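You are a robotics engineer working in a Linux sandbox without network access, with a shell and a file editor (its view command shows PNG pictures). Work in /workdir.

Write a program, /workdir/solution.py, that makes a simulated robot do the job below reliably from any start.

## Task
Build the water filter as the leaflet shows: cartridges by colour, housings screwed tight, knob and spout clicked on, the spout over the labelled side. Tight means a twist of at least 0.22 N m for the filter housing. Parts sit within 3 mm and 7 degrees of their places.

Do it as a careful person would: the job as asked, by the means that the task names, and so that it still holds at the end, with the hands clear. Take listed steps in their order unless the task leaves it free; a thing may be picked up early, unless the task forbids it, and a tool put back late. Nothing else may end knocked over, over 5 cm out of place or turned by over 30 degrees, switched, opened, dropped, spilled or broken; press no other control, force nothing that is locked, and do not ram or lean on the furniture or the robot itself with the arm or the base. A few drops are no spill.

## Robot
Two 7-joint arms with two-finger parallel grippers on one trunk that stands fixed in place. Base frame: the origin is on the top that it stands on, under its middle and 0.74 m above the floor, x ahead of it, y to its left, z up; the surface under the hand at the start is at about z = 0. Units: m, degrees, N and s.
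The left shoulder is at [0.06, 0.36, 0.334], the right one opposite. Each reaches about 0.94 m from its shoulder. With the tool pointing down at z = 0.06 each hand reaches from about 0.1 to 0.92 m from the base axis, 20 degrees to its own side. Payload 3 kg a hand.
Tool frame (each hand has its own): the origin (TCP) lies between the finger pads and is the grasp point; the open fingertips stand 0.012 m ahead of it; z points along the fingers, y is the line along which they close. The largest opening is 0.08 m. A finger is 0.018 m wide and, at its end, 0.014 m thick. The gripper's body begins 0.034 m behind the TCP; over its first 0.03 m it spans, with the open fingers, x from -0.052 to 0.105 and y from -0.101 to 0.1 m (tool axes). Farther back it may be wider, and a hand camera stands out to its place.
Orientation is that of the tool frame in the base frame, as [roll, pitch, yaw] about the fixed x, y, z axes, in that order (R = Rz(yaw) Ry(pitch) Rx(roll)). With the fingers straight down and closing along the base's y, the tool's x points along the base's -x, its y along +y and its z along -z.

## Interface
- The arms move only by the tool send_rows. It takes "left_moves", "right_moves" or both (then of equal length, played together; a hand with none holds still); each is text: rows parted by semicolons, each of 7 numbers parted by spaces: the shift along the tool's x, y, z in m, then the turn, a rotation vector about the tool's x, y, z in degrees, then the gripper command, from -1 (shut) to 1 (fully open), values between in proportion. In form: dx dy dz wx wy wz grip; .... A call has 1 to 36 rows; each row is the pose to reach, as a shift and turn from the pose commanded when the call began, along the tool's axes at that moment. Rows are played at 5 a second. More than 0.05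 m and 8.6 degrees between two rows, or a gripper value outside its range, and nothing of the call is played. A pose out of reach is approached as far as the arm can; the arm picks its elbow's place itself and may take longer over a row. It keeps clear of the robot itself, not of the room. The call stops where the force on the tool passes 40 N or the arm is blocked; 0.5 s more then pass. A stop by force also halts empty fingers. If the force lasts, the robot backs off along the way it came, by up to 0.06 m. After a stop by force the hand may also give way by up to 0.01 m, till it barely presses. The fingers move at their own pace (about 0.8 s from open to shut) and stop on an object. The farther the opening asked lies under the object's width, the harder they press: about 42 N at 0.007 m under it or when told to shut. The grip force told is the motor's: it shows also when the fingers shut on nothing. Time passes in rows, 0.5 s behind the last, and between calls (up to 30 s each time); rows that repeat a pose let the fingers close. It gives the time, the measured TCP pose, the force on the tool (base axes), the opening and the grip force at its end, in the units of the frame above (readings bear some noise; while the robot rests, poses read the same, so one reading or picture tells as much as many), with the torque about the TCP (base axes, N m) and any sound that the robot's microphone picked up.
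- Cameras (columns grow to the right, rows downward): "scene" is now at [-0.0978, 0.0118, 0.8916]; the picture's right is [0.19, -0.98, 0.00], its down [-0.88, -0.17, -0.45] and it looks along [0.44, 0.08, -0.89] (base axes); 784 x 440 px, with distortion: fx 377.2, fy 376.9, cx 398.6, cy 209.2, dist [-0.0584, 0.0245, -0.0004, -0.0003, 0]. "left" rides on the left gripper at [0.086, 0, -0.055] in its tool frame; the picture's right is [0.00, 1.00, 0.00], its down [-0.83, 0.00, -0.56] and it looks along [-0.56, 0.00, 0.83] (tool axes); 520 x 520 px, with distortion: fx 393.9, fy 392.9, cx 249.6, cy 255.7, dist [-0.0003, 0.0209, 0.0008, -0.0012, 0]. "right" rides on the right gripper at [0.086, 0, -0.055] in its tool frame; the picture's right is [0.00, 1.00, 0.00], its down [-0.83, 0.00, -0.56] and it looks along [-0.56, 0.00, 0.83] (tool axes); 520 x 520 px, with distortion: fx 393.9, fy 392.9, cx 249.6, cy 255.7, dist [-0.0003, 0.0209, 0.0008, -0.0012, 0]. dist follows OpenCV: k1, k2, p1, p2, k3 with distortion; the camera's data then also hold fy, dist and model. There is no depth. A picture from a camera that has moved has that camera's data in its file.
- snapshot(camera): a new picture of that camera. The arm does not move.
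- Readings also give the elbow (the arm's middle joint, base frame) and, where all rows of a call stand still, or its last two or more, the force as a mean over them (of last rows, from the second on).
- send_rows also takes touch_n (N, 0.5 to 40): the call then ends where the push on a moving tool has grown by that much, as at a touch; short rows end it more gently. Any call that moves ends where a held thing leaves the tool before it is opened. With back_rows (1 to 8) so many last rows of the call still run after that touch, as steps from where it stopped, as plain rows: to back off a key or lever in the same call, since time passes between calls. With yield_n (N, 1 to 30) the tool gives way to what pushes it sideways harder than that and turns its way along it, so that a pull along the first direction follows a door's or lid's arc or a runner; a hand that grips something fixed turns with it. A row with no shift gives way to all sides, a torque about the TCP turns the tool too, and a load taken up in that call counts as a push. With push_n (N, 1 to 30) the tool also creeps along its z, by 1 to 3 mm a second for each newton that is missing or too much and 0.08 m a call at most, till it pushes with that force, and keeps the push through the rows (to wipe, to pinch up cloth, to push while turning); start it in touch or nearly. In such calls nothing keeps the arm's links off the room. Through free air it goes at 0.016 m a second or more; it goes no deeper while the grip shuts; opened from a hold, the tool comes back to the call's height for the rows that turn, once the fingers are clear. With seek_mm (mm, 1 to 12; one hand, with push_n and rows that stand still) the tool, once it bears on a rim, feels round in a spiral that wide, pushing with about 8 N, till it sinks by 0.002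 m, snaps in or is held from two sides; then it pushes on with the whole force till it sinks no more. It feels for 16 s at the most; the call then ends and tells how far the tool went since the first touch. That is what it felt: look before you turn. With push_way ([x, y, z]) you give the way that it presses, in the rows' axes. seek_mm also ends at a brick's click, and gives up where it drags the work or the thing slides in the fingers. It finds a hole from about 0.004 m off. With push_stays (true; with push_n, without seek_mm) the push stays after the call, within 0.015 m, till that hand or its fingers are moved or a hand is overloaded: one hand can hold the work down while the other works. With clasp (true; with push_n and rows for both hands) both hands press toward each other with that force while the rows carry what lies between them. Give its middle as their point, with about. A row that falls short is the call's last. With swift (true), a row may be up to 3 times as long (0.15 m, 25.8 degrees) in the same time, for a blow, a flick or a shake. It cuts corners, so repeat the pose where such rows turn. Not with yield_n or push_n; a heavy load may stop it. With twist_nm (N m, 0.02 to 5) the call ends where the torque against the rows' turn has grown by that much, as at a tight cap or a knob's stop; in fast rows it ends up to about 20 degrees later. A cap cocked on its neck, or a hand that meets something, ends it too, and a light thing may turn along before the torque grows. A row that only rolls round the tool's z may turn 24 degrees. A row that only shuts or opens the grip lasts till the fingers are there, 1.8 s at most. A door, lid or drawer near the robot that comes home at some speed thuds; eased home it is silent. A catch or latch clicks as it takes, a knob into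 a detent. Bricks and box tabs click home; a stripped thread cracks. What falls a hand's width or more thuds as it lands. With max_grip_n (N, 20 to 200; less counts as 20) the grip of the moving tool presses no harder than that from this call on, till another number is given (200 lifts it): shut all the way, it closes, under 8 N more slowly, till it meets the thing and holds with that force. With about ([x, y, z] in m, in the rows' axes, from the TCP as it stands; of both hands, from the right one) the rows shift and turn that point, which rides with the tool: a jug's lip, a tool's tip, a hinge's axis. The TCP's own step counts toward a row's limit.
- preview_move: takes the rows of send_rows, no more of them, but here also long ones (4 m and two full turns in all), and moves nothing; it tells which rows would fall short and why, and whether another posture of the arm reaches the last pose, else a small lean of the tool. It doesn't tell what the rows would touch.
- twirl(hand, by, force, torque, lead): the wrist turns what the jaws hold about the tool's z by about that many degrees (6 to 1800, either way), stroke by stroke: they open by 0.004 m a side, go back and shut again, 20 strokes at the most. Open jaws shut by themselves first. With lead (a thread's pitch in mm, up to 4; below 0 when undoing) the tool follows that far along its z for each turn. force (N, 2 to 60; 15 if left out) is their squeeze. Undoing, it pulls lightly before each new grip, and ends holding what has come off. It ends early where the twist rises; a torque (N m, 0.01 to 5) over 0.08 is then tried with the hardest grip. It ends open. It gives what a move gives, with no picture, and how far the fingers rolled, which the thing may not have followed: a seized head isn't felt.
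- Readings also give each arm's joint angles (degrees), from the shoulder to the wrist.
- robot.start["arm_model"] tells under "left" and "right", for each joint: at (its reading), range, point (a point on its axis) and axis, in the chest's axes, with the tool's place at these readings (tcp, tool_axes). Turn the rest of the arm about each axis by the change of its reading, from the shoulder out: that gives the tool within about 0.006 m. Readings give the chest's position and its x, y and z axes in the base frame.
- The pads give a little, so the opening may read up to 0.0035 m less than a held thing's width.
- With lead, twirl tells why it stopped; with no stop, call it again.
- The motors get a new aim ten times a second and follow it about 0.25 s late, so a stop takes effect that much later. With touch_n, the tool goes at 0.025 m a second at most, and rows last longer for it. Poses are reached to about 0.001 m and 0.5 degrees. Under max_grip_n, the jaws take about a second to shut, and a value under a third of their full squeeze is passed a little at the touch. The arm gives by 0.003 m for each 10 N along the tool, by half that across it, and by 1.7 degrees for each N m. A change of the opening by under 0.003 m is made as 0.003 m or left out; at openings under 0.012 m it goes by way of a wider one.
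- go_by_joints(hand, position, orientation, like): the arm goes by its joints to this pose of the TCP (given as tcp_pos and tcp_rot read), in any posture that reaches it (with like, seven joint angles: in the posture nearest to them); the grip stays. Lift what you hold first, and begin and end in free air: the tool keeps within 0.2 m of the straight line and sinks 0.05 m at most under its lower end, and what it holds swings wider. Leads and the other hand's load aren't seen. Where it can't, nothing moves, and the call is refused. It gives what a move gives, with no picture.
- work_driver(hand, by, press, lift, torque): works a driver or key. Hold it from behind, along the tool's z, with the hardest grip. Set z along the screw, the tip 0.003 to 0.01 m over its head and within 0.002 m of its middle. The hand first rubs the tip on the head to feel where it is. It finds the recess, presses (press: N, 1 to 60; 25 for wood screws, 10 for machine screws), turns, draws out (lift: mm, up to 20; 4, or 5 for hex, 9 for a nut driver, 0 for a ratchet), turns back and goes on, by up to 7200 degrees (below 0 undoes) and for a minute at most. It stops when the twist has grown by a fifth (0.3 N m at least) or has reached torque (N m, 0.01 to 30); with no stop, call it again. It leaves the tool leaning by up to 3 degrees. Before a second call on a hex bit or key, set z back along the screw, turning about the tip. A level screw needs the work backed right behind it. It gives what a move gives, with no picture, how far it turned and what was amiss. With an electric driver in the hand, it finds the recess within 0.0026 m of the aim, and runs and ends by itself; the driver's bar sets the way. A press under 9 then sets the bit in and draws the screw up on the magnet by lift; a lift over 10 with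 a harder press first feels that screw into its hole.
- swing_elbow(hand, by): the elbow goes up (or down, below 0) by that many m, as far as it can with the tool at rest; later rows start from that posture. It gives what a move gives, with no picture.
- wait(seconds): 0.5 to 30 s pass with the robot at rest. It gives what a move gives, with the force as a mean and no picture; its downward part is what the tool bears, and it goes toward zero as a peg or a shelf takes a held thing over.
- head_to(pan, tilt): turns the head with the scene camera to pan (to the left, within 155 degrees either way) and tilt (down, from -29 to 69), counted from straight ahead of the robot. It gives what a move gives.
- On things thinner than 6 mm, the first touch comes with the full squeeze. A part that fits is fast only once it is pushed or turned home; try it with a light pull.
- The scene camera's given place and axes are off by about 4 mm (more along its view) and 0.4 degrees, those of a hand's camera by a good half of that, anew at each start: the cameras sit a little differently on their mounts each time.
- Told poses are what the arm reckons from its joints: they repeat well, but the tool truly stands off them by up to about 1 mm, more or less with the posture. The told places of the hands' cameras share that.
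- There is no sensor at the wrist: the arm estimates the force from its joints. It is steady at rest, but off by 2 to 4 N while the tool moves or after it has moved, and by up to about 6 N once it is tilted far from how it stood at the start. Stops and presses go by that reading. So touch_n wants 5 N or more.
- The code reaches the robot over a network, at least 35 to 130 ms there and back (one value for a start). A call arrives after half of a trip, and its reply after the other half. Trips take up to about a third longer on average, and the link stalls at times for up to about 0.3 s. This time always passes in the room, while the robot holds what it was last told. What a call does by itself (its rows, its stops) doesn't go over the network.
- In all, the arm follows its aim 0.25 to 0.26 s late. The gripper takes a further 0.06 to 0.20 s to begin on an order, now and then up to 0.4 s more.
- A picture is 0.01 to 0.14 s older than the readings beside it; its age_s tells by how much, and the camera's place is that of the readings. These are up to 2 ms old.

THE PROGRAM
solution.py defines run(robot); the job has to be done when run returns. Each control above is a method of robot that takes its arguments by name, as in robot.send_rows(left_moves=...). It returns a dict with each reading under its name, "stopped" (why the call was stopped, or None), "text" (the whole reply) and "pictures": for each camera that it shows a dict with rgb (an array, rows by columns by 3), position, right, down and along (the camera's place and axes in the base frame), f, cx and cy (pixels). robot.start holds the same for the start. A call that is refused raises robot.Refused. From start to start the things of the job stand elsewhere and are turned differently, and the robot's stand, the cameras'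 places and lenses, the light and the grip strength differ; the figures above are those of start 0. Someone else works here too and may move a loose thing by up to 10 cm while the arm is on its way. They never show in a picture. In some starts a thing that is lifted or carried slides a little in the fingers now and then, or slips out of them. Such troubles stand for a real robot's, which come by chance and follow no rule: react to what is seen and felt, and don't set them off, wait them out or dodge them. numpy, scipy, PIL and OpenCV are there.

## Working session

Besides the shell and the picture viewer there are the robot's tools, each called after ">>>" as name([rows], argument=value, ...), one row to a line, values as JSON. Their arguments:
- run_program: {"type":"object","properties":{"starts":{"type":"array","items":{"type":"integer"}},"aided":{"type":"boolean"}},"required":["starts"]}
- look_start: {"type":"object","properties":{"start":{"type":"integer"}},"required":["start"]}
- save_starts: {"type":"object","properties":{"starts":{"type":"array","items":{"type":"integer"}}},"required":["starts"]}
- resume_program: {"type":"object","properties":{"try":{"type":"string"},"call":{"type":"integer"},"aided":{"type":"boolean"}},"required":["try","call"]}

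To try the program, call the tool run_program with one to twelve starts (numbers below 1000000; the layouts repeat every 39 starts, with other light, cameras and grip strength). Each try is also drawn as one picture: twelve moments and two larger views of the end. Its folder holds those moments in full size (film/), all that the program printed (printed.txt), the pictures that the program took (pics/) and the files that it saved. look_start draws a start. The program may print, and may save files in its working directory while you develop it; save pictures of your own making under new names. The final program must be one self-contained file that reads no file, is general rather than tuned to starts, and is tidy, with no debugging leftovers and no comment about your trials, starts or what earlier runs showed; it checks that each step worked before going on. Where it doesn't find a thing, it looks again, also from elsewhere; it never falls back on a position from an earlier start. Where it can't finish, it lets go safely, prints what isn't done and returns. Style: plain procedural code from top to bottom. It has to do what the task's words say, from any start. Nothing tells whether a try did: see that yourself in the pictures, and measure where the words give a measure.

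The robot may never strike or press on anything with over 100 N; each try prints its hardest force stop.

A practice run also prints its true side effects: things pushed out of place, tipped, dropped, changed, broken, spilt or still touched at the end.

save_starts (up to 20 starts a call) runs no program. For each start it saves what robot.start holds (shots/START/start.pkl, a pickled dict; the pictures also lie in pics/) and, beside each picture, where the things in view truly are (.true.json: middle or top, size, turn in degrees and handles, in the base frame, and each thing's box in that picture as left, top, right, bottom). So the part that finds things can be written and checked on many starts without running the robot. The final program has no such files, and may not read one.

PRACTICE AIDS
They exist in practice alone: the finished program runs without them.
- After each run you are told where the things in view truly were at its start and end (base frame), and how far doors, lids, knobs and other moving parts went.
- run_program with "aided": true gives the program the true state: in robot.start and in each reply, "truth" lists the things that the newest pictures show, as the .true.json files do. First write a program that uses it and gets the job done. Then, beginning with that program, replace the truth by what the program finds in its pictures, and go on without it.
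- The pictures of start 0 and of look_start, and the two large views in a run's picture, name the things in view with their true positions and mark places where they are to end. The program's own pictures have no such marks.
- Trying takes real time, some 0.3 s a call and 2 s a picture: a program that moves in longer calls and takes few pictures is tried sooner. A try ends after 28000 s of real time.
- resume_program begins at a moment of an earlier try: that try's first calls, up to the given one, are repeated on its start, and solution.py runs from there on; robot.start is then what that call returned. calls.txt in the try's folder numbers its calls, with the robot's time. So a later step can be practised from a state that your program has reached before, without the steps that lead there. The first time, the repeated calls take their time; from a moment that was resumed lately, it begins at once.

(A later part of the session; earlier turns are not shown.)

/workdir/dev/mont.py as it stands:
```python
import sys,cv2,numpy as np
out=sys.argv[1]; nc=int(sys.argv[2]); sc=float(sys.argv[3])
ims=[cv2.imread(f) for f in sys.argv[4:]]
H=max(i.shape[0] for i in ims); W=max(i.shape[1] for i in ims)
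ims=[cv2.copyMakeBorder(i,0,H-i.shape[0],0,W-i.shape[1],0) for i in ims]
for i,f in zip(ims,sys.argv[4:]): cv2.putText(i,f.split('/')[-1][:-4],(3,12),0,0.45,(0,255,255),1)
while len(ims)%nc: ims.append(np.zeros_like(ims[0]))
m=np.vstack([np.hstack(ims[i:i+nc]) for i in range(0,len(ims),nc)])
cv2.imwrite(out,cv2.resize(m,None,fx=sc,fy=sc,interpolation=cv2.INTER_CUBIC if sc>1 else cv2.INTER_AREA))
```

>>> run_program(starts=[0], aided=true)

```text
start 0: the program ran to its end; ended at 41 s after 32 calls; force stops 0; side effects: none; picture: runs/005_start0/film.png
truly, at the start (base frame, m): filter base middle [0.235, 0.089, 0.032], turned -90.0 degrees; sealing ring middle [0.405, 0.164, 0.023], turned -92.0 degrees; sediment cartridge middle [0.229, 0.328, 0.056], turned 25.0 degrees; sealing ring middle [0.402, 0.077, 0.023], turned -92.0 degrees; carbon cartridge middle [0.504, 0.51, 0.056], turned -62.0 degrees; sealing ring middle [0.399, -0.01, 0.023], turned -92.0 degrees; mineral cartridge middle [0.318, 0.302, 0.056], turned -173.0 degrees; filter housing middle [0.206, -0.163, 0.028], turned -161.0 degrees; filter housing middle [0.224, -0.274, 0.028], turned -3.0 degrees; filter housing middle [0.386, -0.236, 0.028], turned 41.0 degrees; valve knob middle [0.333, 0.248, 0.01], turned 173.0 degrees; filter spout middle [0.405, -0.108, 0.095], turned -2.0 degrees; filter leaflet middle [0.589, 0.115, 0.133], turned -89.0 degrees; ribbed parts board middle [0.401, 0.054, 0.016], turned -92.0 degrees
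truly, at the end (base frame, m): filter base middle [0.235, 0.089, 0.032], turned -90.0 degrees; sealing ring middle [0.405, 0.164, 0.023], turned -92.0 degrees; sediment cartridge middle [0.229, 0.328, 0.056], turned 25.0 degrees; sealing ring middle [0.402, 0.077, 0.023], turned -92.0 degrees; carbon cartridge middle [0.504, 0.51, 0.056], turned -62.0 degrees; sealing ring middle [0.399, -0.01, 0.023], turned -92.0 degrees; mineral cartridge middle [0.318, 0.302, 0.056], turned -173.0 degrees; filter housing middle [0.206, -0.163, 0.028], turned -161.0 degrees; filter housing middle [0.224, -0.274, 0.028], turned -3.0 degrees; filter housing middle [0.386, -0.236, 0.028], turned 41.0 degrees; valve knob middle [0.333, 0.248, 0.01], turned 173.0 degrees; filter spout middle [0.405, -0.108, 0.095], turned -2.0 degrees; ribbed parts board middle [0.401, 0.054, 0.016], turned -92.0 degrees; filter leaflet middle [0.589, 0.115, 0.133], turned -89.0 degrees
ap 0.08 0.1 q [10.5, 22.6, 45.3, 140.7, -15.1, 29.9, 67.8] stop None
     ["left joints allow a turn about the tool's z of: [310.0, -60.0]"]
b left t 10.8 [0.2892, -0.0449, 0.0995] [179.8, -24.9, 179.9] F [0.8, -0.3, -0.5] M [0.09, 0.26, -0.23] gap 0.08 0.0 q [0.9, 28.5, 52.2, 133.9, -4.0, 43.9, 55.7] stop None
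     ["left joints allow a turn about the tool's z of: [300.0, -80.0]"]
b left t 12.3 [0.2603, 0.0405, 0.0859] [-179.9, 0.0, -179.7] F [0.8, 2.5, -1.4] M [-0.34, 0.05, -0.04] gap 0.08 0.0 q [8.4, 7.5, 44.9, 159.4, -19.0, 16.0, 71.7] stop None
     ["left joints allow a turn about the tool's z of: [320.0, -50.0]"]
b left t 13.6 [0.2603, 0.1296, 0.084] [-179.9, 0.2, -179.9] F [0.6, 0.2, 0.6] M [0.0, 0.13, -0.04] gap 0.08 0.0 q [4.3, -4.1, 50.0, 172.2, 16.7, 10.6, 37.9] stop None
     ["left joints allow a turn about the tool's z of: [250.0, -120.0]"]
b left t 15.8 [0.2612, 0.2089, 0.0853] [179.6, -0.4, -179.9] F [0.5, 0.3, 0.6] M [-0.08, 0.18, -0.09] gap 0.08 0.0 q [-22.6, -59.9, 94.1, 173.6, 89.8, 59.9, -14.8] stop None
     ['left hand out of reach, approached as far as the arm can: row 3 (row 3: joint 4 at its end (1 is at the shoulder); short by 0.011 m and 0.0 degrees)', "left joints allow a turn about the tool's z of: [190.0, -130.0]"]
b left t 25.5 [0.2481, -0.0455, 0.105] [179.8, 18.5, 0.1] F [1.8, 1.9, 0.7] M [-0.13, 0.42, -0.12] gap 0.08 0.0 q [-60.9, -23.0, 123.4, 138.0, 49.2, 50.3, -156.0] stop None
     ["left joints allow a turn about the tool's z of: [60.0, -230.0]"]
b left t 26.8 [0.2479, 0.0399, 0.104] [179.8, 19.0, -0.2] F [1.2, 0.7, -0.2] M [0.0, 0.17, -0.15] gap 0.08 0.0 q [-53.9, -11.1, 111.8, 151.8, 40.8, 42.7, -157.8] stop None
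     ["left joints allow a turn about the tool's z of: [50.0, -290.0]"]
b left t 28.2 [0.2957, 0.1304, 0.1411] [179.8, 19.0, -0.2] F [1.3, 0.4, -0.4] M [0.12, 0.35, -0.06] gap 0.08 0.1 q [-77.4, 18.9, 112.0, 159.2, -8.3, 43.8, -135.2] stop None
     ["left joints allow a turn about the tool's z of: [110.0, -270.0]"]
r right t 38.4 [0.2828, -0.0899, 0.1917] [179.9, 29.2, -179.9] F [0.6, 0.8, 1.0] M [-0.07, 0.13, 0.06] gap 0.08 0.1 q [10.9, -36.7, 61.5, 173.9, 17.0, 15.2, 53.8] stop None
     ["right joints allow a turn about the tool's z of: [100.0, -260.0]"]
r right t 40.8 [0.3678, -0.0756, 0.1116] [-179.9, 18.8, 179.7] F [-0.8, 1.3, 0.8] M [-0.09, -0.09, -0.09] gap 0.08 0.1 q [-59.6, -15.8, 109.6, 160.3, -0.6, 2.7, 53.2] stop None
     ["right joints allow a turn about the tool's z of: [120.0, -300.0]"]
```

```bash
cd /workdir; R=runs/005_start0; python3 dev/mont.py view/a.png 3 1 $R/b?.png;  python3 dev/mont.py view/b.png 2 1.5 $R/r*.png; head -c 2500 $R/printed.txt
```

```text
b left t 8.6 [0.26, -0.0458, 0.0853] [-179.7, 0.0, -179.9] F [0.8, 2.3, -0.6] M [-0.25, 0.05, -0.01] gap 0.08 0.1 q [21.5, 17.5, 37.7, 145.2, -27.6, 23.0, 83.6] stop None
     ["left joints allow a turn about the tool's z of: [320.0, -50.0]"]
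b left t 9.7 [0.2806, -0.0454, 0.0851] [-179.8, -10.2, 179.8] F [0.4, -0.3, -0.7] M [0.01, 0.25, -0.13] gap 0.08 0.1 q [10.5, 22.6, 45.3, 140.7, -15.1, 29.9, 67.8] stop None
     ["left joints allow a turn about the tool's z of: [310.0, -60.0]"]
b left t 10.8 [0.2892, -0.0449, 0.0995] [179.8, -24.9, 179.9] F [0.8, -0.3, -0.5] M [0.09, 0.26, -0.23] gap 0.08 0.0 q [0.9, 28.5, 52.2, 133.9, -4.0, 43.9, 55.7] stop None
     ["left joints allow a turn about the tool's z of: [300.0, -80.0]"]
b left t 12.3 [0.2603, 0.0405, 0.0859] [-179.9, 0.0, -179.7] F [0.8, 2.5, -1.4] M [-0.34, 0.05, -0.04] gap 0.08 0.0 q [8.4, 7.5, 44.9, 159.4, -19.0, 16.0, 71.7] stop None
     ["left joints allow a turn about the tool's z of: [320.0, -50.0]"]
b left t 13.6 [0.2603, 0.1296, 0.084] [-179.9, 0.2, -179.9] F [0.6, 0.2, 0.6] M [0.0, 0.13, -0.04] gap 0.08 0.0 q [4.3, -4.1, 50.0, 172.2, 16.7, 10.6, 37.9] stop None
     ["left joints allow a turn about the tool's z of: [250.0, -120.0]"]
b left t 15.8 [0.2612, 0.2089, 0.0853] [179.6, -0.4, -179.9] F [0.5, 0.3, 0.6] M [-0.08, 0.18, -0.09] gap 0.08 0.0 q [-22.6, -59.9, 94.1, 173.6, 89.8, 59.9, -14.8] stop None
     ['left hand out of reach, approached as far as the arm can: row 3 (row 3: joint 4 at its end (1 is at the shoulder); short by 0.011 m and 0.0 degrees)', "left joints allow a turn about the tool's z of: [190.0, -130.0]"]
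b left t 25.5 [0.2481, -0.0455, 0.105] [179.8, 18.5, 0.1] F [1.8, 1.9, 0.7] M [-0.13, 0.42, -0.12] gap 0.08 0.0 q [-60.9, -23.0, 123.4, 138.0, 49.2, 50.3, -156.0] stop None
     ["left joints allow a turn about the tool's z of: [60.0, -230.0]"]
b left t 26.8 [0.2479, 0.0399, 0.104] [179.8, 19.0, -0.2] F [1.2, 0.7, -0.2] M [0.0, 0.17, -0.15] gap 0.08 0.0 q [-53.9, -11.1, 111.8, 151.8, 40.8, 42.7, -157.8] stop None
     ["left joints allow a turn about the tool's z of: [50.0, -290.0]"]
b left t 28.2 [0.2957, 0.1304, 0.1411] [179.8, 19.0, -0.2] F [1.3, 0.4, -0.4] M [0.12, 0.35, -0.06] gap 0.08 0.1 q [-77.4, 18.9, 112.0, 159.2, -8.3, 43.8, -135.2] stop None
     ["left joints allow a turn about the tool's z of: [110.0, -270.0]"]
r right t 38.4 [0.2828, -0.0899, 0.1917] [179.9, 29.2, -179.9] F [0.6, 0.8, 1.0] M [-0.07, 0.13, 0.06] gap 0.08 0.1 q [10.9, -36.7, 61.5, 173.9, 17.0,
```

View /workdir/view/a.png

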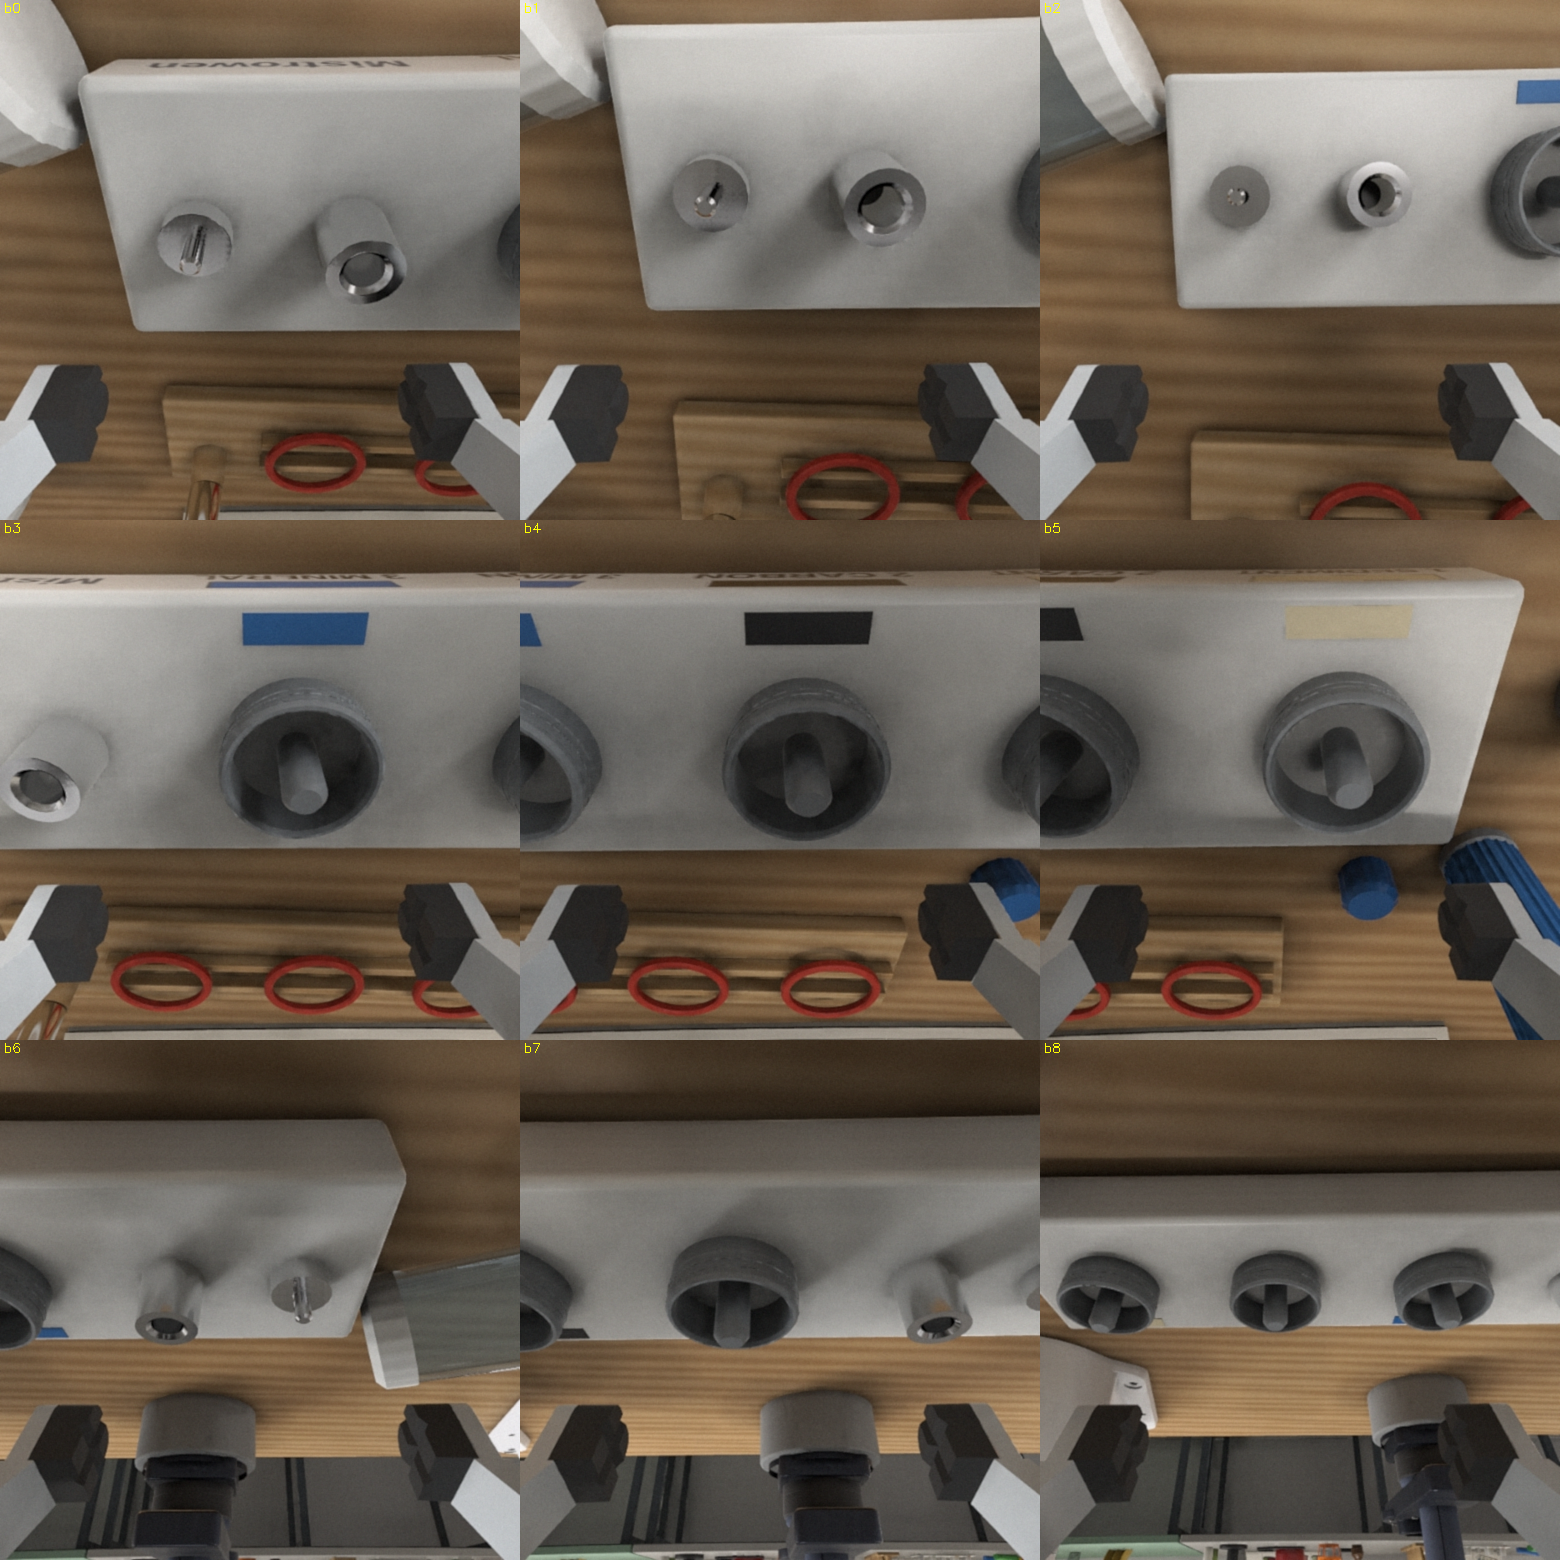

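View /workdir/view/b.png

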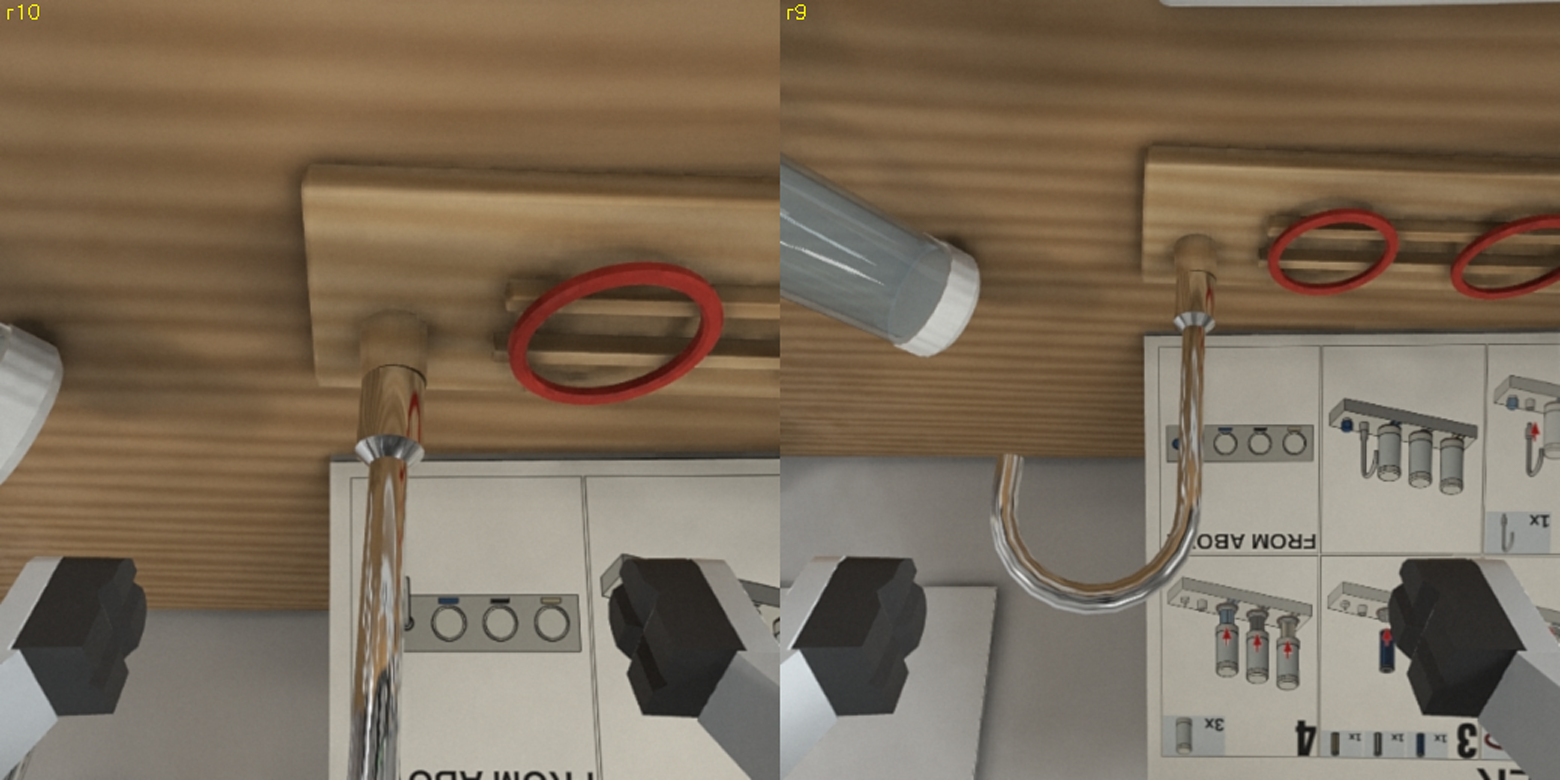

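```bash
cd /workdir; cat > dev/vis0.py <<'EOF'
import numpy as np, cv2, pickle, json
A=np.array
np.set_printoptions(precision=4, suppress=True, linewidth=200)
def load(f):
    if f.endswith('.pkl'): return pickle.load(open(f,'rb'))
    p={k:(A(v) if isinstance(v,list) else v) for k,v in json.load(open(f[:-4]+'.json')).items()}
    p['rgb']=cv2.imread(f)[:,:,::-1].copy(); return p
def axes(p):
    M=np.column_stack([p['right'],p['down'],p['along']]); u,_,vt=np.linalg.svd(M); return u@vt
def proj(p,X):
    X=np.asarray(X,float); c=(X-p['position'])@axes(p); z=np.maximum(c[...,2],1e-4); x=c[...,0]/z; y=c[...,1]/z
    k1,k2,p1,p2,k3=p['dist']; r=np.minimum(x*x+y*y,4); g=1+r*(k1+r*(k2+r*k3))
    return np.stack([p['f']*(x*g+2*p1*x*y+p2*(r+2*x*x))+p['cx'],p['fy']*(y*g+p1*(r+2*y*y)+2*p2*x*y)+p['cy']],-1)
def ray(p,uv):
    uv=np.asarray(uv,float); K=A([[p['f'],0,p['cx']],[0,p['fy'],p['cy']],[0,0,1]])
    n=cv2.undistortPoints(uv.reshape(-1,1,2),K,A(p['dist'],float)).reshape(-1,2)
    d=np.c_[n,np.ones(len(n))]@axes(p).T; d/=np.linalg.norm(d,axis=1)[:,None]
    return d.reshape(uv.shape[:-1]+(3,))
def onz(p,uv,z):
    d=ray(p,uv); return p['position']+d*((z-p['position'][2])/d[...,2:3])
def tri(obs):
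    M=np.zeros((3,3)); b=np.zeros(3)
    for p,uv in obs:
        d=ray(p,uv); P=np.eye(3)-np.outer(d,d); M+=P; b+=P@p['position']
    X=np.linalg.solve(M,b); return X,[np.round(proj(p,X)-uv,1) for p,uv in obs]
def circ(c,r,n=72,ax=None):
    t=np.linspace(0,2*np.pi,n,endpoint=False)
    if ax is None: u,v=A([1.,0,0]),A([0,1.,0])
    else:
        u=np.cross(ax,[0.3,0.5,0.81]); u/=np.linalg.norm(u); v=np.cross(ax,u)
    return A(c)+r*(np.cos(t)[:,None]*u+np.sin(t)[:,None]*v)
def draw(p,curves,sc=3,col=(0,255,0),closed=True):
    im=cv2.resize(p['rgb'][:,:,::-1],None,fx=sc,fy=sc,interpolation=cv2.INTER_CUBIC)
    for c in curves:
        uv=(proj(p,c)+0.5)*sc-0.5
        for q in uv: 
            if abs(q).max()<1e4: cv2.circle(im,(int(round(q[0])),int(round(q[1]))),1,col,-1)
    return im
EOF
cat > /tmp/m.py <<'EOF'
import sys; sys.path.insert(0,'/workdir/dev')
from vis0 import *
B=[load(f'runs/005_start0/b{i}.pkl') for i in range(9)]
def o(i,u,v): return (B[i],A([u-520*(i%3),v-520*(i//3)],float))
print('socket top',tri([o(0,366,271),o(1,885,205),o(2,1379,194),o(3,40,790),o(6,166,1326),o(7,939,1325)]))
print('stem tip',tri([o(0,191,264),o(1,705,205),o(2,1237,197),o(6,303,1317)]))
print('boss top',tri([o(0,195,243),o(1,710,195),o(2,1239,196),o(6,301,1292)]))
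print('spigot3',tri([o(3,304,796),o(7,732,1338),o(8,1448,1321)]))
print('spigot2',tri([o(4,809,798),o(8,1275,1322)]))
print('spigot1',tri([o(5,1351,790),o(8,1102,1324)]))
print('neck3',tri([o(3,302,768),o(7,732,1312),o(8,1444,1301)]))
print('corner',tri([o(0,82,80),o(1,606,29),o(2,1166,75),o(6,352,1338)]))
print('corner',tri([o(0,135,331),o(1,648,310),o(2,1179,308),o(6,406,1178)]))
print('label3',tri([o(3,243,613),o(2,1517,81)]),tri([o(3,243,645),o(2,1519,103)]))
for i,pts in [(3,[(243,613),(369,612),(363,645),(243,645)]),(4,[(745,612),(873,611),(869,644),(745,644)]),(5,[(1285,606),(1415,604),(1409,637),(1286,639)])]:
    print([onz(*o(i,*q),0.034) for q in pts])
EOF
python3 /tmp/m.py
```

```text
socket top (array([ 0.2358, -0.0153,  0.0565]), [array([-0.8,  0.6]), array([-0.9,  1.3]), array([-0.6,  0.6]), array([-6.4, -2.7]), array([-4.7, -1.3]), array([-1.2,  0.4])])
stem tip (array([ 0.2362, -0.0617,  0.0534]), [array([-1.8,  1.4]), array([-0.9, -0.2]), array([-1.8, -0.8]), array([-3.9, -1. ])])
boss top (array([ 0.2363, -0.062 ,  0.0428]), [array([-2.1,  1.2]), array([-1.3, -0.8]), array([-0.7, -0.1]), array([-3.4, -0.6])])
spigot3 (array([0.2348, 0.0542, 0.0605]), [array([-1.4, -1.5]), array([-3.2,  0. ]), array([1.7, 0.2])])
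spigot2 (array([0.2344, 0.1394, 0.0604]), [array([-2.4, -0.1]), array([-1.2,  0.1])])
spigot1 (array([0.2334, 0.224 , 0.0605]), [array([-3.6, -1.7]), array([-2.3,  0.4])])
neck3 (array([0.2344, 0.0544, 0.049 ]), [array([-3.2,  0.2]), array([-1.7, -1.8]), array([-0.6,  1.5])])
corner (array([ 0.1938, -0.0881,  0.0353]), [array([-6.2,  2.1]), array([-5.2, -1.6]), array([-1.8,  0.4]), array([-7.4, -2. ])])
corner (array([ 0.2794, -0.0876,  0.0357]), [array([0.1, 1.4]), array([-1.6, -0.3]), array([-1.4, -0.6]), array([-3.7, -1.3])])
label3 (array([0.1965, 0.0386, 0.0347]), [array([-1.9, -2.5]), array([1.4, 1.6])]) (array([0.2041, 0.0387, 0.0366]), [array([-1.1, -1.4]), array([0.8, 0.9])])
[array([0.1972, 0.039 , 0.034 ]), array([0.1968, 0.0709, 0.034 ]), array([0.205 , 0.0707, 0.034 ]), array([0.2052, 0.039 , 0.034 ])]
[array([0.1961, 0.124 , 0.034 ]), array([0.1958, 0.1559, 0.034 ]), array([0.204 , 0.1561, 0.034 ]), array([0.204 , 0.1237, 0.034 ])]
[array([0.1957, 0.2086, 0.034 ]), array([0.1953, 0.2413, 0.034 ]), array([0.2034, 0.2412, 0.034 ]), array([0.2038, 0.2088, 0.034 ])]
```

```bash
cd /workdir; cat > /tmp/m.py <<'EOF'
import sys; sys.path.insert(0,'/workdir/dev')
from vis0 import *
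from scipy.spatial.transform import Rotation as Rot
from scipy.optimize import least_squares
B=[load(f'runs/005_start0/b{i}.pkl') for i in range(9)]
def o(i,u,v): return (i,A([u-520*(i%3),v-520*(i//3)],float))
obs={'socket':[o(0,366,271),o(1,885,205),o(2,1379,194),o(3,40,790),o(6,166,1326),o(7,939,1325)],
'stem':[o(0,191,264),o(1,705,205),o(2,1237,197),o(6,303,1317)],
'boss':[o(0,195,243),o(1,710,195),o(2,1239,196),o(6,301,1292)],
'sp3':[o(3,304,796),o(7,732,1338),o(8,1448,1321)],'sp2':[o(4,809,798),o(8,1275,1322)],'sp1':[o(5,1351,790),o(8,1102,1324)],
'n3':[o(3,302,768),o(7,732,1312),o(8,1444,1301)],'c1':[o(0,82,80),o(1,606,29),o(2,1166,75),o(6,352,1338)],'c2':[o(0,135,331),o(1,648,310),o(2,1179,308),o(6,406,1178)],
'l1':[o(3,243,613),o(2,1517,81)],'l2':[o(3,243,645),o(2,1519,103)]}
def cor(p,e):
    R=axes(p); q=dict(p); q['position']=p['position']+R@e[:3]; R=R@Rot.from_rotvec(e[3:]).as_matrix(); q['right'],q['down'],q['along']=R.T; return q
def res(e):
    C=[cor(p,e) for p in B]; r=[]
    for k,v in obs.items():
        X,_=tri([(C[i],uv) for i,uv in v]); r+=[proj(C[i],X)-uv for i,uv in v]
    return np.r_[np.ravel(r),e[:3]/0.002,e[3:]/0.004]
s=least_squares(res,np.zeros(6),x_scale=0.001); e=s.x; print(e,np.std(s.fun))
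C=[cor(p,e) for p in B]
for k,v in obs.items(): print(k,tri([(C[i],uv) for i,uv in v])[0])
def W(P,x=0.235,y=0.089,a=-89.6):
    return A(P)@Rot.from_euler('z',a,degrees=True).as_matrix().T+[x,y,0]
ims=[]
cur=[]
for X in (-0.135,-0.05,0.035):
    cur+=[circ([X,0,0.05],0.0232),circ([X,0,0.05],0.021),circ([X,0,0.036],0.0232),circ([X,0,0.062],0.005,24)]
cur+=[circ([0.105,0,0.058],0.011,36),circ([0.105,0,0.036],0.011,36),circ([0.151,0,0.043],0.011,36),circ([0.151,0,0.055],0.003,12)]
cur=[W(c) for c in cur]
for i,(x0,y0) in [(3,(180,120)),(7,(100,130)),(0,(140,130)),(6,(110,150))]:
    im=draw(C[i],cur,3); ims.append(im[y0*3:y0*3+660,x0*3:x0*3+780])
cv2.imwrite('view/a.png',np.vstack([np.hstack(ims[:2]),np.hstack(ims[2:])]))
EOF
python3 /tmp/m.py
```

```text
[-0.0007  0.0009 -0.0028  0.0056 -0.0015  0.0044] 1.0785884926969778
socket [ 0.2357 -0.0155  0.0574]
stem [ 0.236  -0.0624  0.054 ]
boss [ 0.236  -0.0628  0.0431]
sp3 [0.2352 0.0545 0.0611]
sp2 [0.235  0.1397 0.0607]
sp1 [0.2346 0.2246 0.0607]
n3 [0.2347 0.0547 0.0494]
c1 [ 0.1924 -0.0893  0.0354]
c2 [ 0.2797 -0.0891  0.0357]
l1 [0.1957 0.0382 0.0365]
l2 [0.2035 0.0383 0.0383]
```

View /workdir/view/a.png

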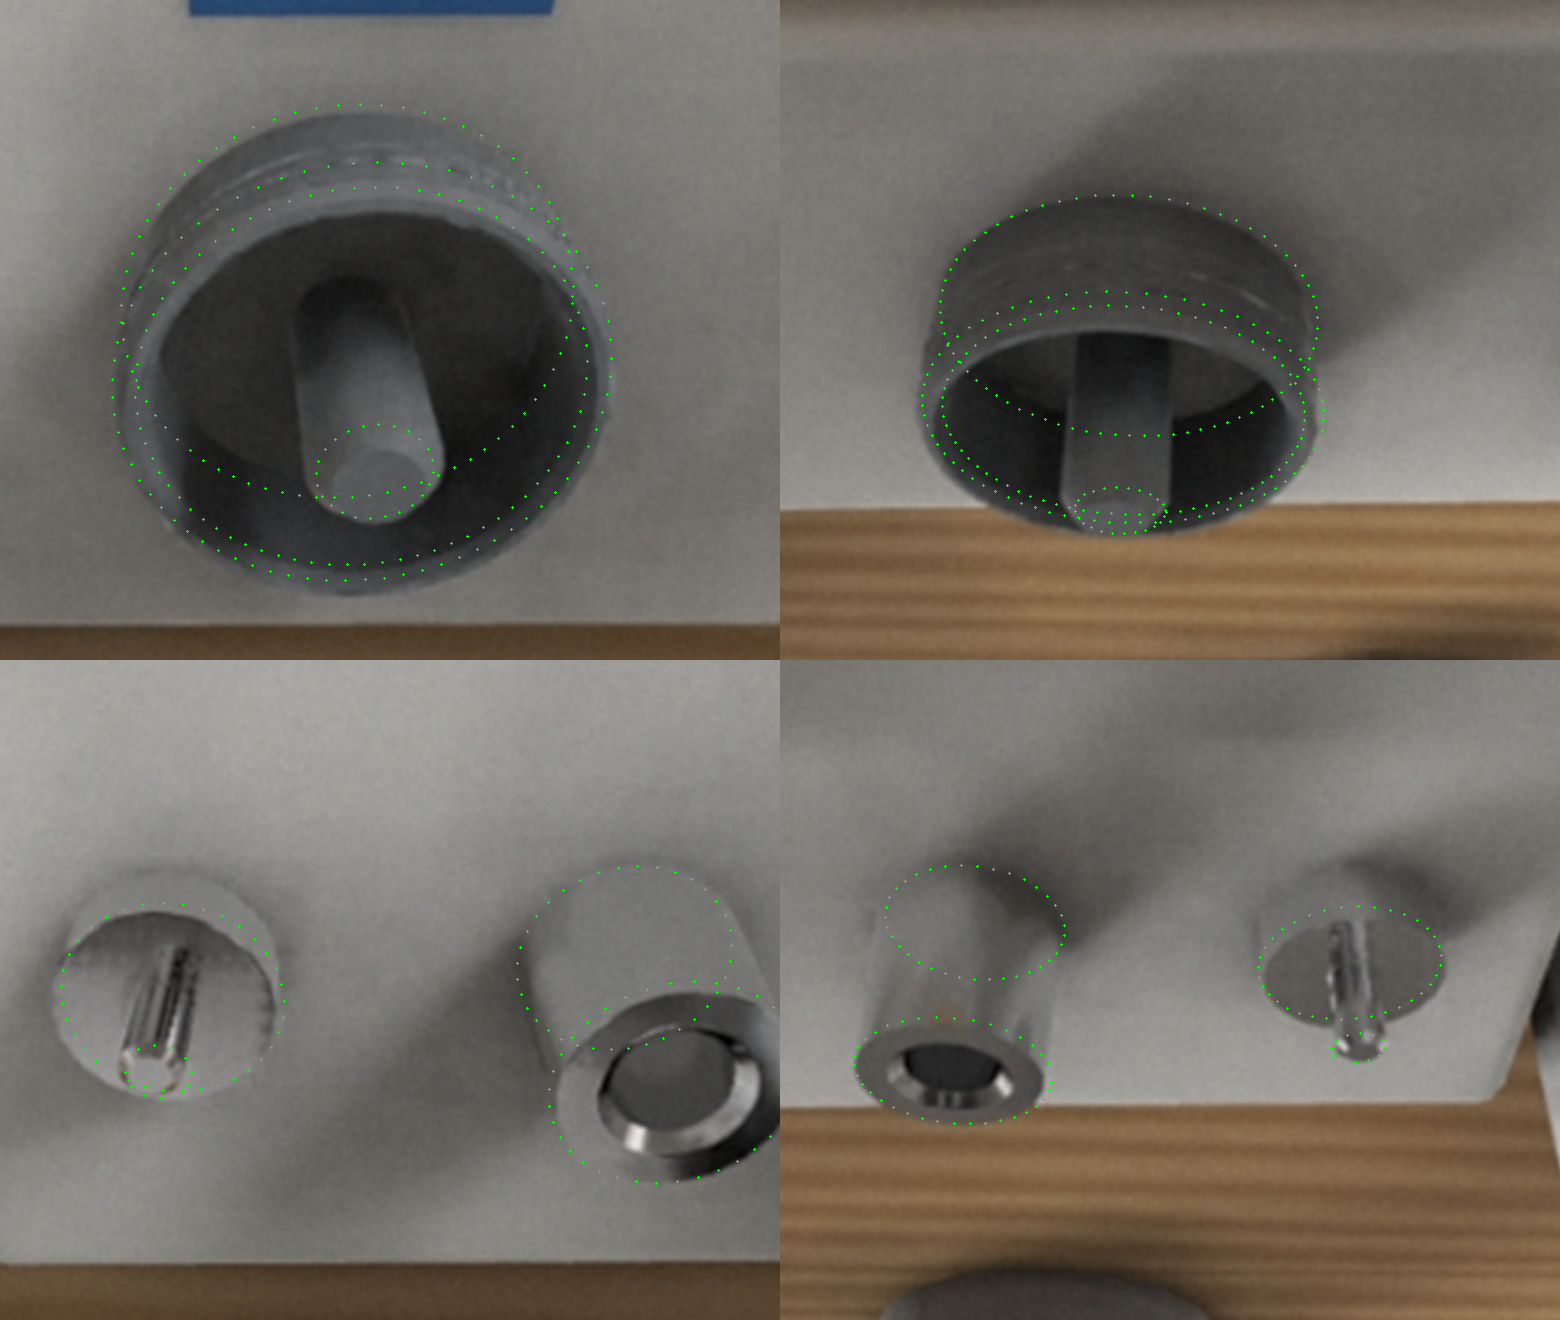

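```bash
cd /workdir; cat >> dev/vis0.py <<'EOF'
from scipy.spatial.transform import Rotation as Rot
def shifted(p,e):
    R=axes(p); q=dict(p); q['position']=p['position']+R@e[:3]; R=R@Rot.from_rotvec(e[3:]).as_matrix(); q['right'],q['down'],q['along']=R.T; return q
def outline(p,P,gap=3.0):
    uv=proj(p,P); h=cv2.convexHull(uv.astype(np.float32),returnPoints=False).ravel()
    i,j=h,np.roll(h,-1); d=uv[j]-uv[i]; L=np.hypot(*d.T); c=np.r_[0,np.cumsum(L)]
    s=np.arange(gap/2,min(c[-1],4000),gap); k=np.searchsorted(c,s,'right')-1; t=(s-c[k])/L[k]
    n=np.c_[d[k,1],-d[k,0]]/L[k,None]
    return i[k],j[k],t[:,None],n,uv[h]
def efit(pics,model,x,sigma,spans=(8,5,3,2,2),dbg=None):
    # model(x,k)->(pic,[(P,w,keepfn)])
    x=A(x,float); x0=x.copy(); sigma=A(sigma,float)
    for span in spans:
        Js=[];rs=[];ws=[];info=[]
        for k,pic in enumerate(pics):
            if 'f32' not in pic: pic['f32']=cv2.GaussianBlur(pic['rgb'].astype(np.float32),(0,0),0.7)
            cam,parts=model(x,k); I=[];Jx=[];T=[];N=[];Wt=[];off=0;ID=[]
            for m,(P,w,keep) in enumerate(parts):
                i,j,t,n,_=outline(cam,P); X=P[i]*(1-t)+P[j]*t; ok=np.ones(len(i),bool) if keep is None else keep(X,cam)
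                uv=proj(cam,X); ok&=(uv>3).all(1)&(uv<516).all(1)&~((uv[:,1]>355)&((uv[:,0]<115)|(uv[:,0]>390)))
                I.append(i[ok]+off);Jx.append(j[ok]+off);T.append(t[ok]);N.append(n[ok]);Wt.append(np.tile(w,(ok.sum(),1)));off+=len(P);ID+= [m]*ok.sum()
            I,Jx,T,N,Wt=map(np.concatenate,(I,Jx,T,N,Wt))
            if not len(I): continue
            def where(x):
                cam,parts=model(x,k); P=np.vstack([q[0] for q in parts]); return proj(cam,P[I]*(1-T)+P[Jx]*T)
            uv=where(x); s=np.arange(-span-1,span+1.01,0.5)
            g=(uv[:,None]+s[None,:,None]*N[:,None]).astype(np.float32)
            v=cv2.remap(pic['f32'],g[...,0],g[...,1],cv2.INTER_CUBIC,borderMode=cv2.BORDER_REPLICATE)
            d=((v[:,2:]-v[:,:-2])*Wt[:,None]).sum(2); s=s[1:-1]
            peak=(d[:,1:-1]>=d[:,2:])&(d[:,1:-1]>d[:,:-2])
            sc=d[:,1:-1]*peak*np.exp(-0.5*(s[1:-1]/span)**2); b=sc.argmax(1)+1; a=np.arange(len(b))
            r=s[b]+0.25*(d[a,b+1]-d[a,b-1])/np.maximum(2*d[a,b]-d[a,b+1]-d[a,b-1],1e-6)
            w=np.clip((sc.max(1)-1.5)/4,0,1); r=np.where(w>0,r,0)
            J=np.column_stack([((where(x+np.eye(len(x))[m]*sigma[m]*0.01)-uv)*N).sum(1)*100 for m in range(len(x))]) if not hasattr(model,'cols') else None
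            if J is None:
                J=np.zeros((len(r),len(x)))
                for m in model.cols(k): J[:,m]=((where(x+np.eye(len(x))[m]*sigma[m]*0.01)-uv)*N).sum(1)*100
            Js.append(J);rs.append(r);ws.append(w);info.append((k,uv,N,r,w,A(ID)))
        J,r,w=map(np.concatenate,(Js,rs,ws)); dx=np.zeros(len(x)); u=(x-x0)/sigma
        for it in range(6):
            e=r-J@dx; c=max(span*0.6**it*0.6,0.4); ww=w/(1+(e/c)**2)**2
            H=J.T@(J*ww[:,None])+np.eye(len(x)); dx=np.linalg.solve(H,J.T@(ww*r)-u)
        x=x+dx*sigma
    return x,info,np.sqrt(np.diag(np.linalg.inv(H)))*sigma
def drawinfo(pic,inf,sc=3):
    im=cv2.resize(pic['rgb'][:,:,::-1],None,fx=sc,fy=sc,interpolation=cv2.INTER_CUBIC)
    k,uv,N,r,w,_=inf
    for q,rr,ww in zip((uv+0.5)*sc-0.5,r,w):
        cv2.circle(im,(int(round(q[0])),int(round(q[1]))),1,(0,255,0) if ww>0.3 and abs(rr)<0.6 else (0,0,255),-1)
    return im
EOF
cat > /tmp/m.py <<'EOF'
import sys; sys.path.insert(0,'/workdir/dev')
from vis0 import *
B=[load(f'runs/005_start0/b{i}.pkl') for i in range(9)]+[load(f'runs/004_start0/base{i}.pkl') for i in range(4)]
names='top neckz rout rin rfoot x1 x3 ly0 ly1 lw sx sz sr bx bz br L W bev'.split()
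g0=A([0.036,0.053,0.0225,0.0205,0.0225,-0.135,0.035,-0.039,-0.031,0.016,0.105,0.058,0.011,0.152,0.044,0.011,0.18,0.045,0.003])
sg=np.full(len(g0),0.001); sg[0]=1e-5; sg[5]=sg[6]=1e-5
ng=len(g0)
x0=np.r_[g0,0.235,0.089,np.radians(-89.7),[-0.0007,0.0009,-0.0028,0.0056,-0.0015,0.0044],np.zeros(6*len(B))]
sig=np.r_[sg,0.002,0.002,0.01,[0.002]*3,[0.004]*3,np.tile([0.0004]*3+[0.001]*3,len(B))]
G=A([.33,.33,.33])
def model(x,k):
    g=dict(zip(names,x)); R=Rot.from_euler('z',x[ng+2]).as_matrix(); c=A([x[ng],x[ng+1],0]); W=lambda P:A(P)@R.T+c
    cam=shifted(B[k],x[ng+3:ng+9]+x[ng+9+6*k:ng+15+6*k]); parts=[]
    for X,w in zip((g['x1'],-0.05,g['x3']),([-.3,-.3,1.],G,G)):
        parts.append((W(np.vstack([circ([X,0,g['top']],g['rfoot']),circ([X,0,g['neckz']],g['rout'])])),G,None))
        parts.append((W(circ([X,0,g['neckz']],g['rin'])),G,None))
        if k not in (6,7,8): parts.append((W([[X+a*g['lw'],b,g['top']] for a in (-1,1) for b in (g['ly0'],g['ly1'])]),A(w),None))
    parts.append((W(circ([g['sx'],0,g['sz']],g['sr'])),G,None))
    parts.append((W(circ([g['bx'],0,g['bz']],g['br'])),G,None))
    b=g['bev']; P=[]
    for sx in (-1,1):
        for sy in (-1,1):
            for t in np.linspace(0,np.pi/2,4):
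                for u in np.linspace(0,np.pi/2,4):
                    P.append([sx*(g['L']-b+b*np.cos(t)*np.cos(u)),sy*(g['W']-b+b*np.sin(t)*np.cos(u)),g['top']-b+b*np.sin(u)])
            P.append([sx*(g['L']-b/3),sy*(g['W']-b/3),0.002])
    parts.append((W(P),A([.3,0,-1.]),lambda X,cam:X[:,2]>0.03))
    return cam,parts
model.cols=lambda k:list(range(ng+9))+list(range(ng+9+6*k,ng+15+6*k))
x,info,sd=efit(B,model,x0,sig,(6,4,3,2,2,2))
for n,v,s in zip(names,x,sd): print(n,'%.2f +- %.2f'%(v*1e3,s*1e3),end='; ')
print(x[ng:ng+2],np.degrees(x[ng+2]),x[ng+3:ng+9]); print(x[ng+9:].reshape(-1,6)*1e3)
ims=[drawinfo(B[i],info[i],2)[:700] for i in (0,4,7,11)]
cv2.imwrite('view/a.png',cv2.resize(np.vstack([np.hstack(ims[:2]),np.hstack(ims[2:])]),None,fx=.75,fy=.75,interpolation=cv2.INTER_AREA))
EOF
time python3 /tmp/m.py
```

```text
top 36.00 +- 0.01; neckz 52.99 +- 0.05; rout 21.89 +- 0.04; rin 20.89 +- 0.02; rfoot 23.03 +- 0.03; x1 -135.00 +- 0.01; x3 35.00 +- 0.01; ly0 -39.98 +- 0.03; ly1 -31.92 +- 0.03; lw 16.05 +- 0.03; sx 104.99 +- 0.05; sz 57.89 +- 0.07; sr 10.55 +- 0.03; bx 152.00 +- 0.07; bz 43.91 +- 0.11; br 10.92 +- 0.03; L 180.10 +- 0.07; W 45.07 +- 0.03; bev 4.03 +- 0.12; [0.235  0.0894] -89.63934649848991 [-0.0006  0.0002 -0.0024  0.0022 -0.0004  0.0029]
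[[-0.0932 -0.0519 -0.2298  0.1662  0.1794 -0.0507]
 [-0.0743 -0.1024 -0.1574  0.3347 -0.4826 -0.041 ]
 [-0.1695  0.1877 -0.0069 -0.3391 -0.3342  0.4103]
 [-0.0843 -0.2202 -0.3382  0.1417 -0.003  -0.2091]
 [-0.0006  0.0006  0.216  -0.3416 -0.3097 -0.1466]
 [ 0.0642  0.0907  0.0048  0.4833 -0.102   0.2245]
 [-0.2079 -0.1763 -0.1267 -0.0925 -0.2822 -0.571 ]
 [ 0.0108  0.0896 -0.1181 -0.412   0.175   0.3606]
 [ 0.2074  0.0151  0.2094 -0.259   0.3325  0.2836]
 [-0.0332  0.3097  0.1964 -0.8259 -0.0459  0.079 ]
 [ 0.1216 -0.2018  0.08    0.7084 -0.149   0.0941]
 [ 0.2857  0.0088  0.3497  0.2512  0.8926 -0.8214]
 [-0.0234  0.0223 -0.0645 -0.0251  0.1984  0.2957]]
real	0m6.105s
user	0m6.708s
sys	0m0.228s
```

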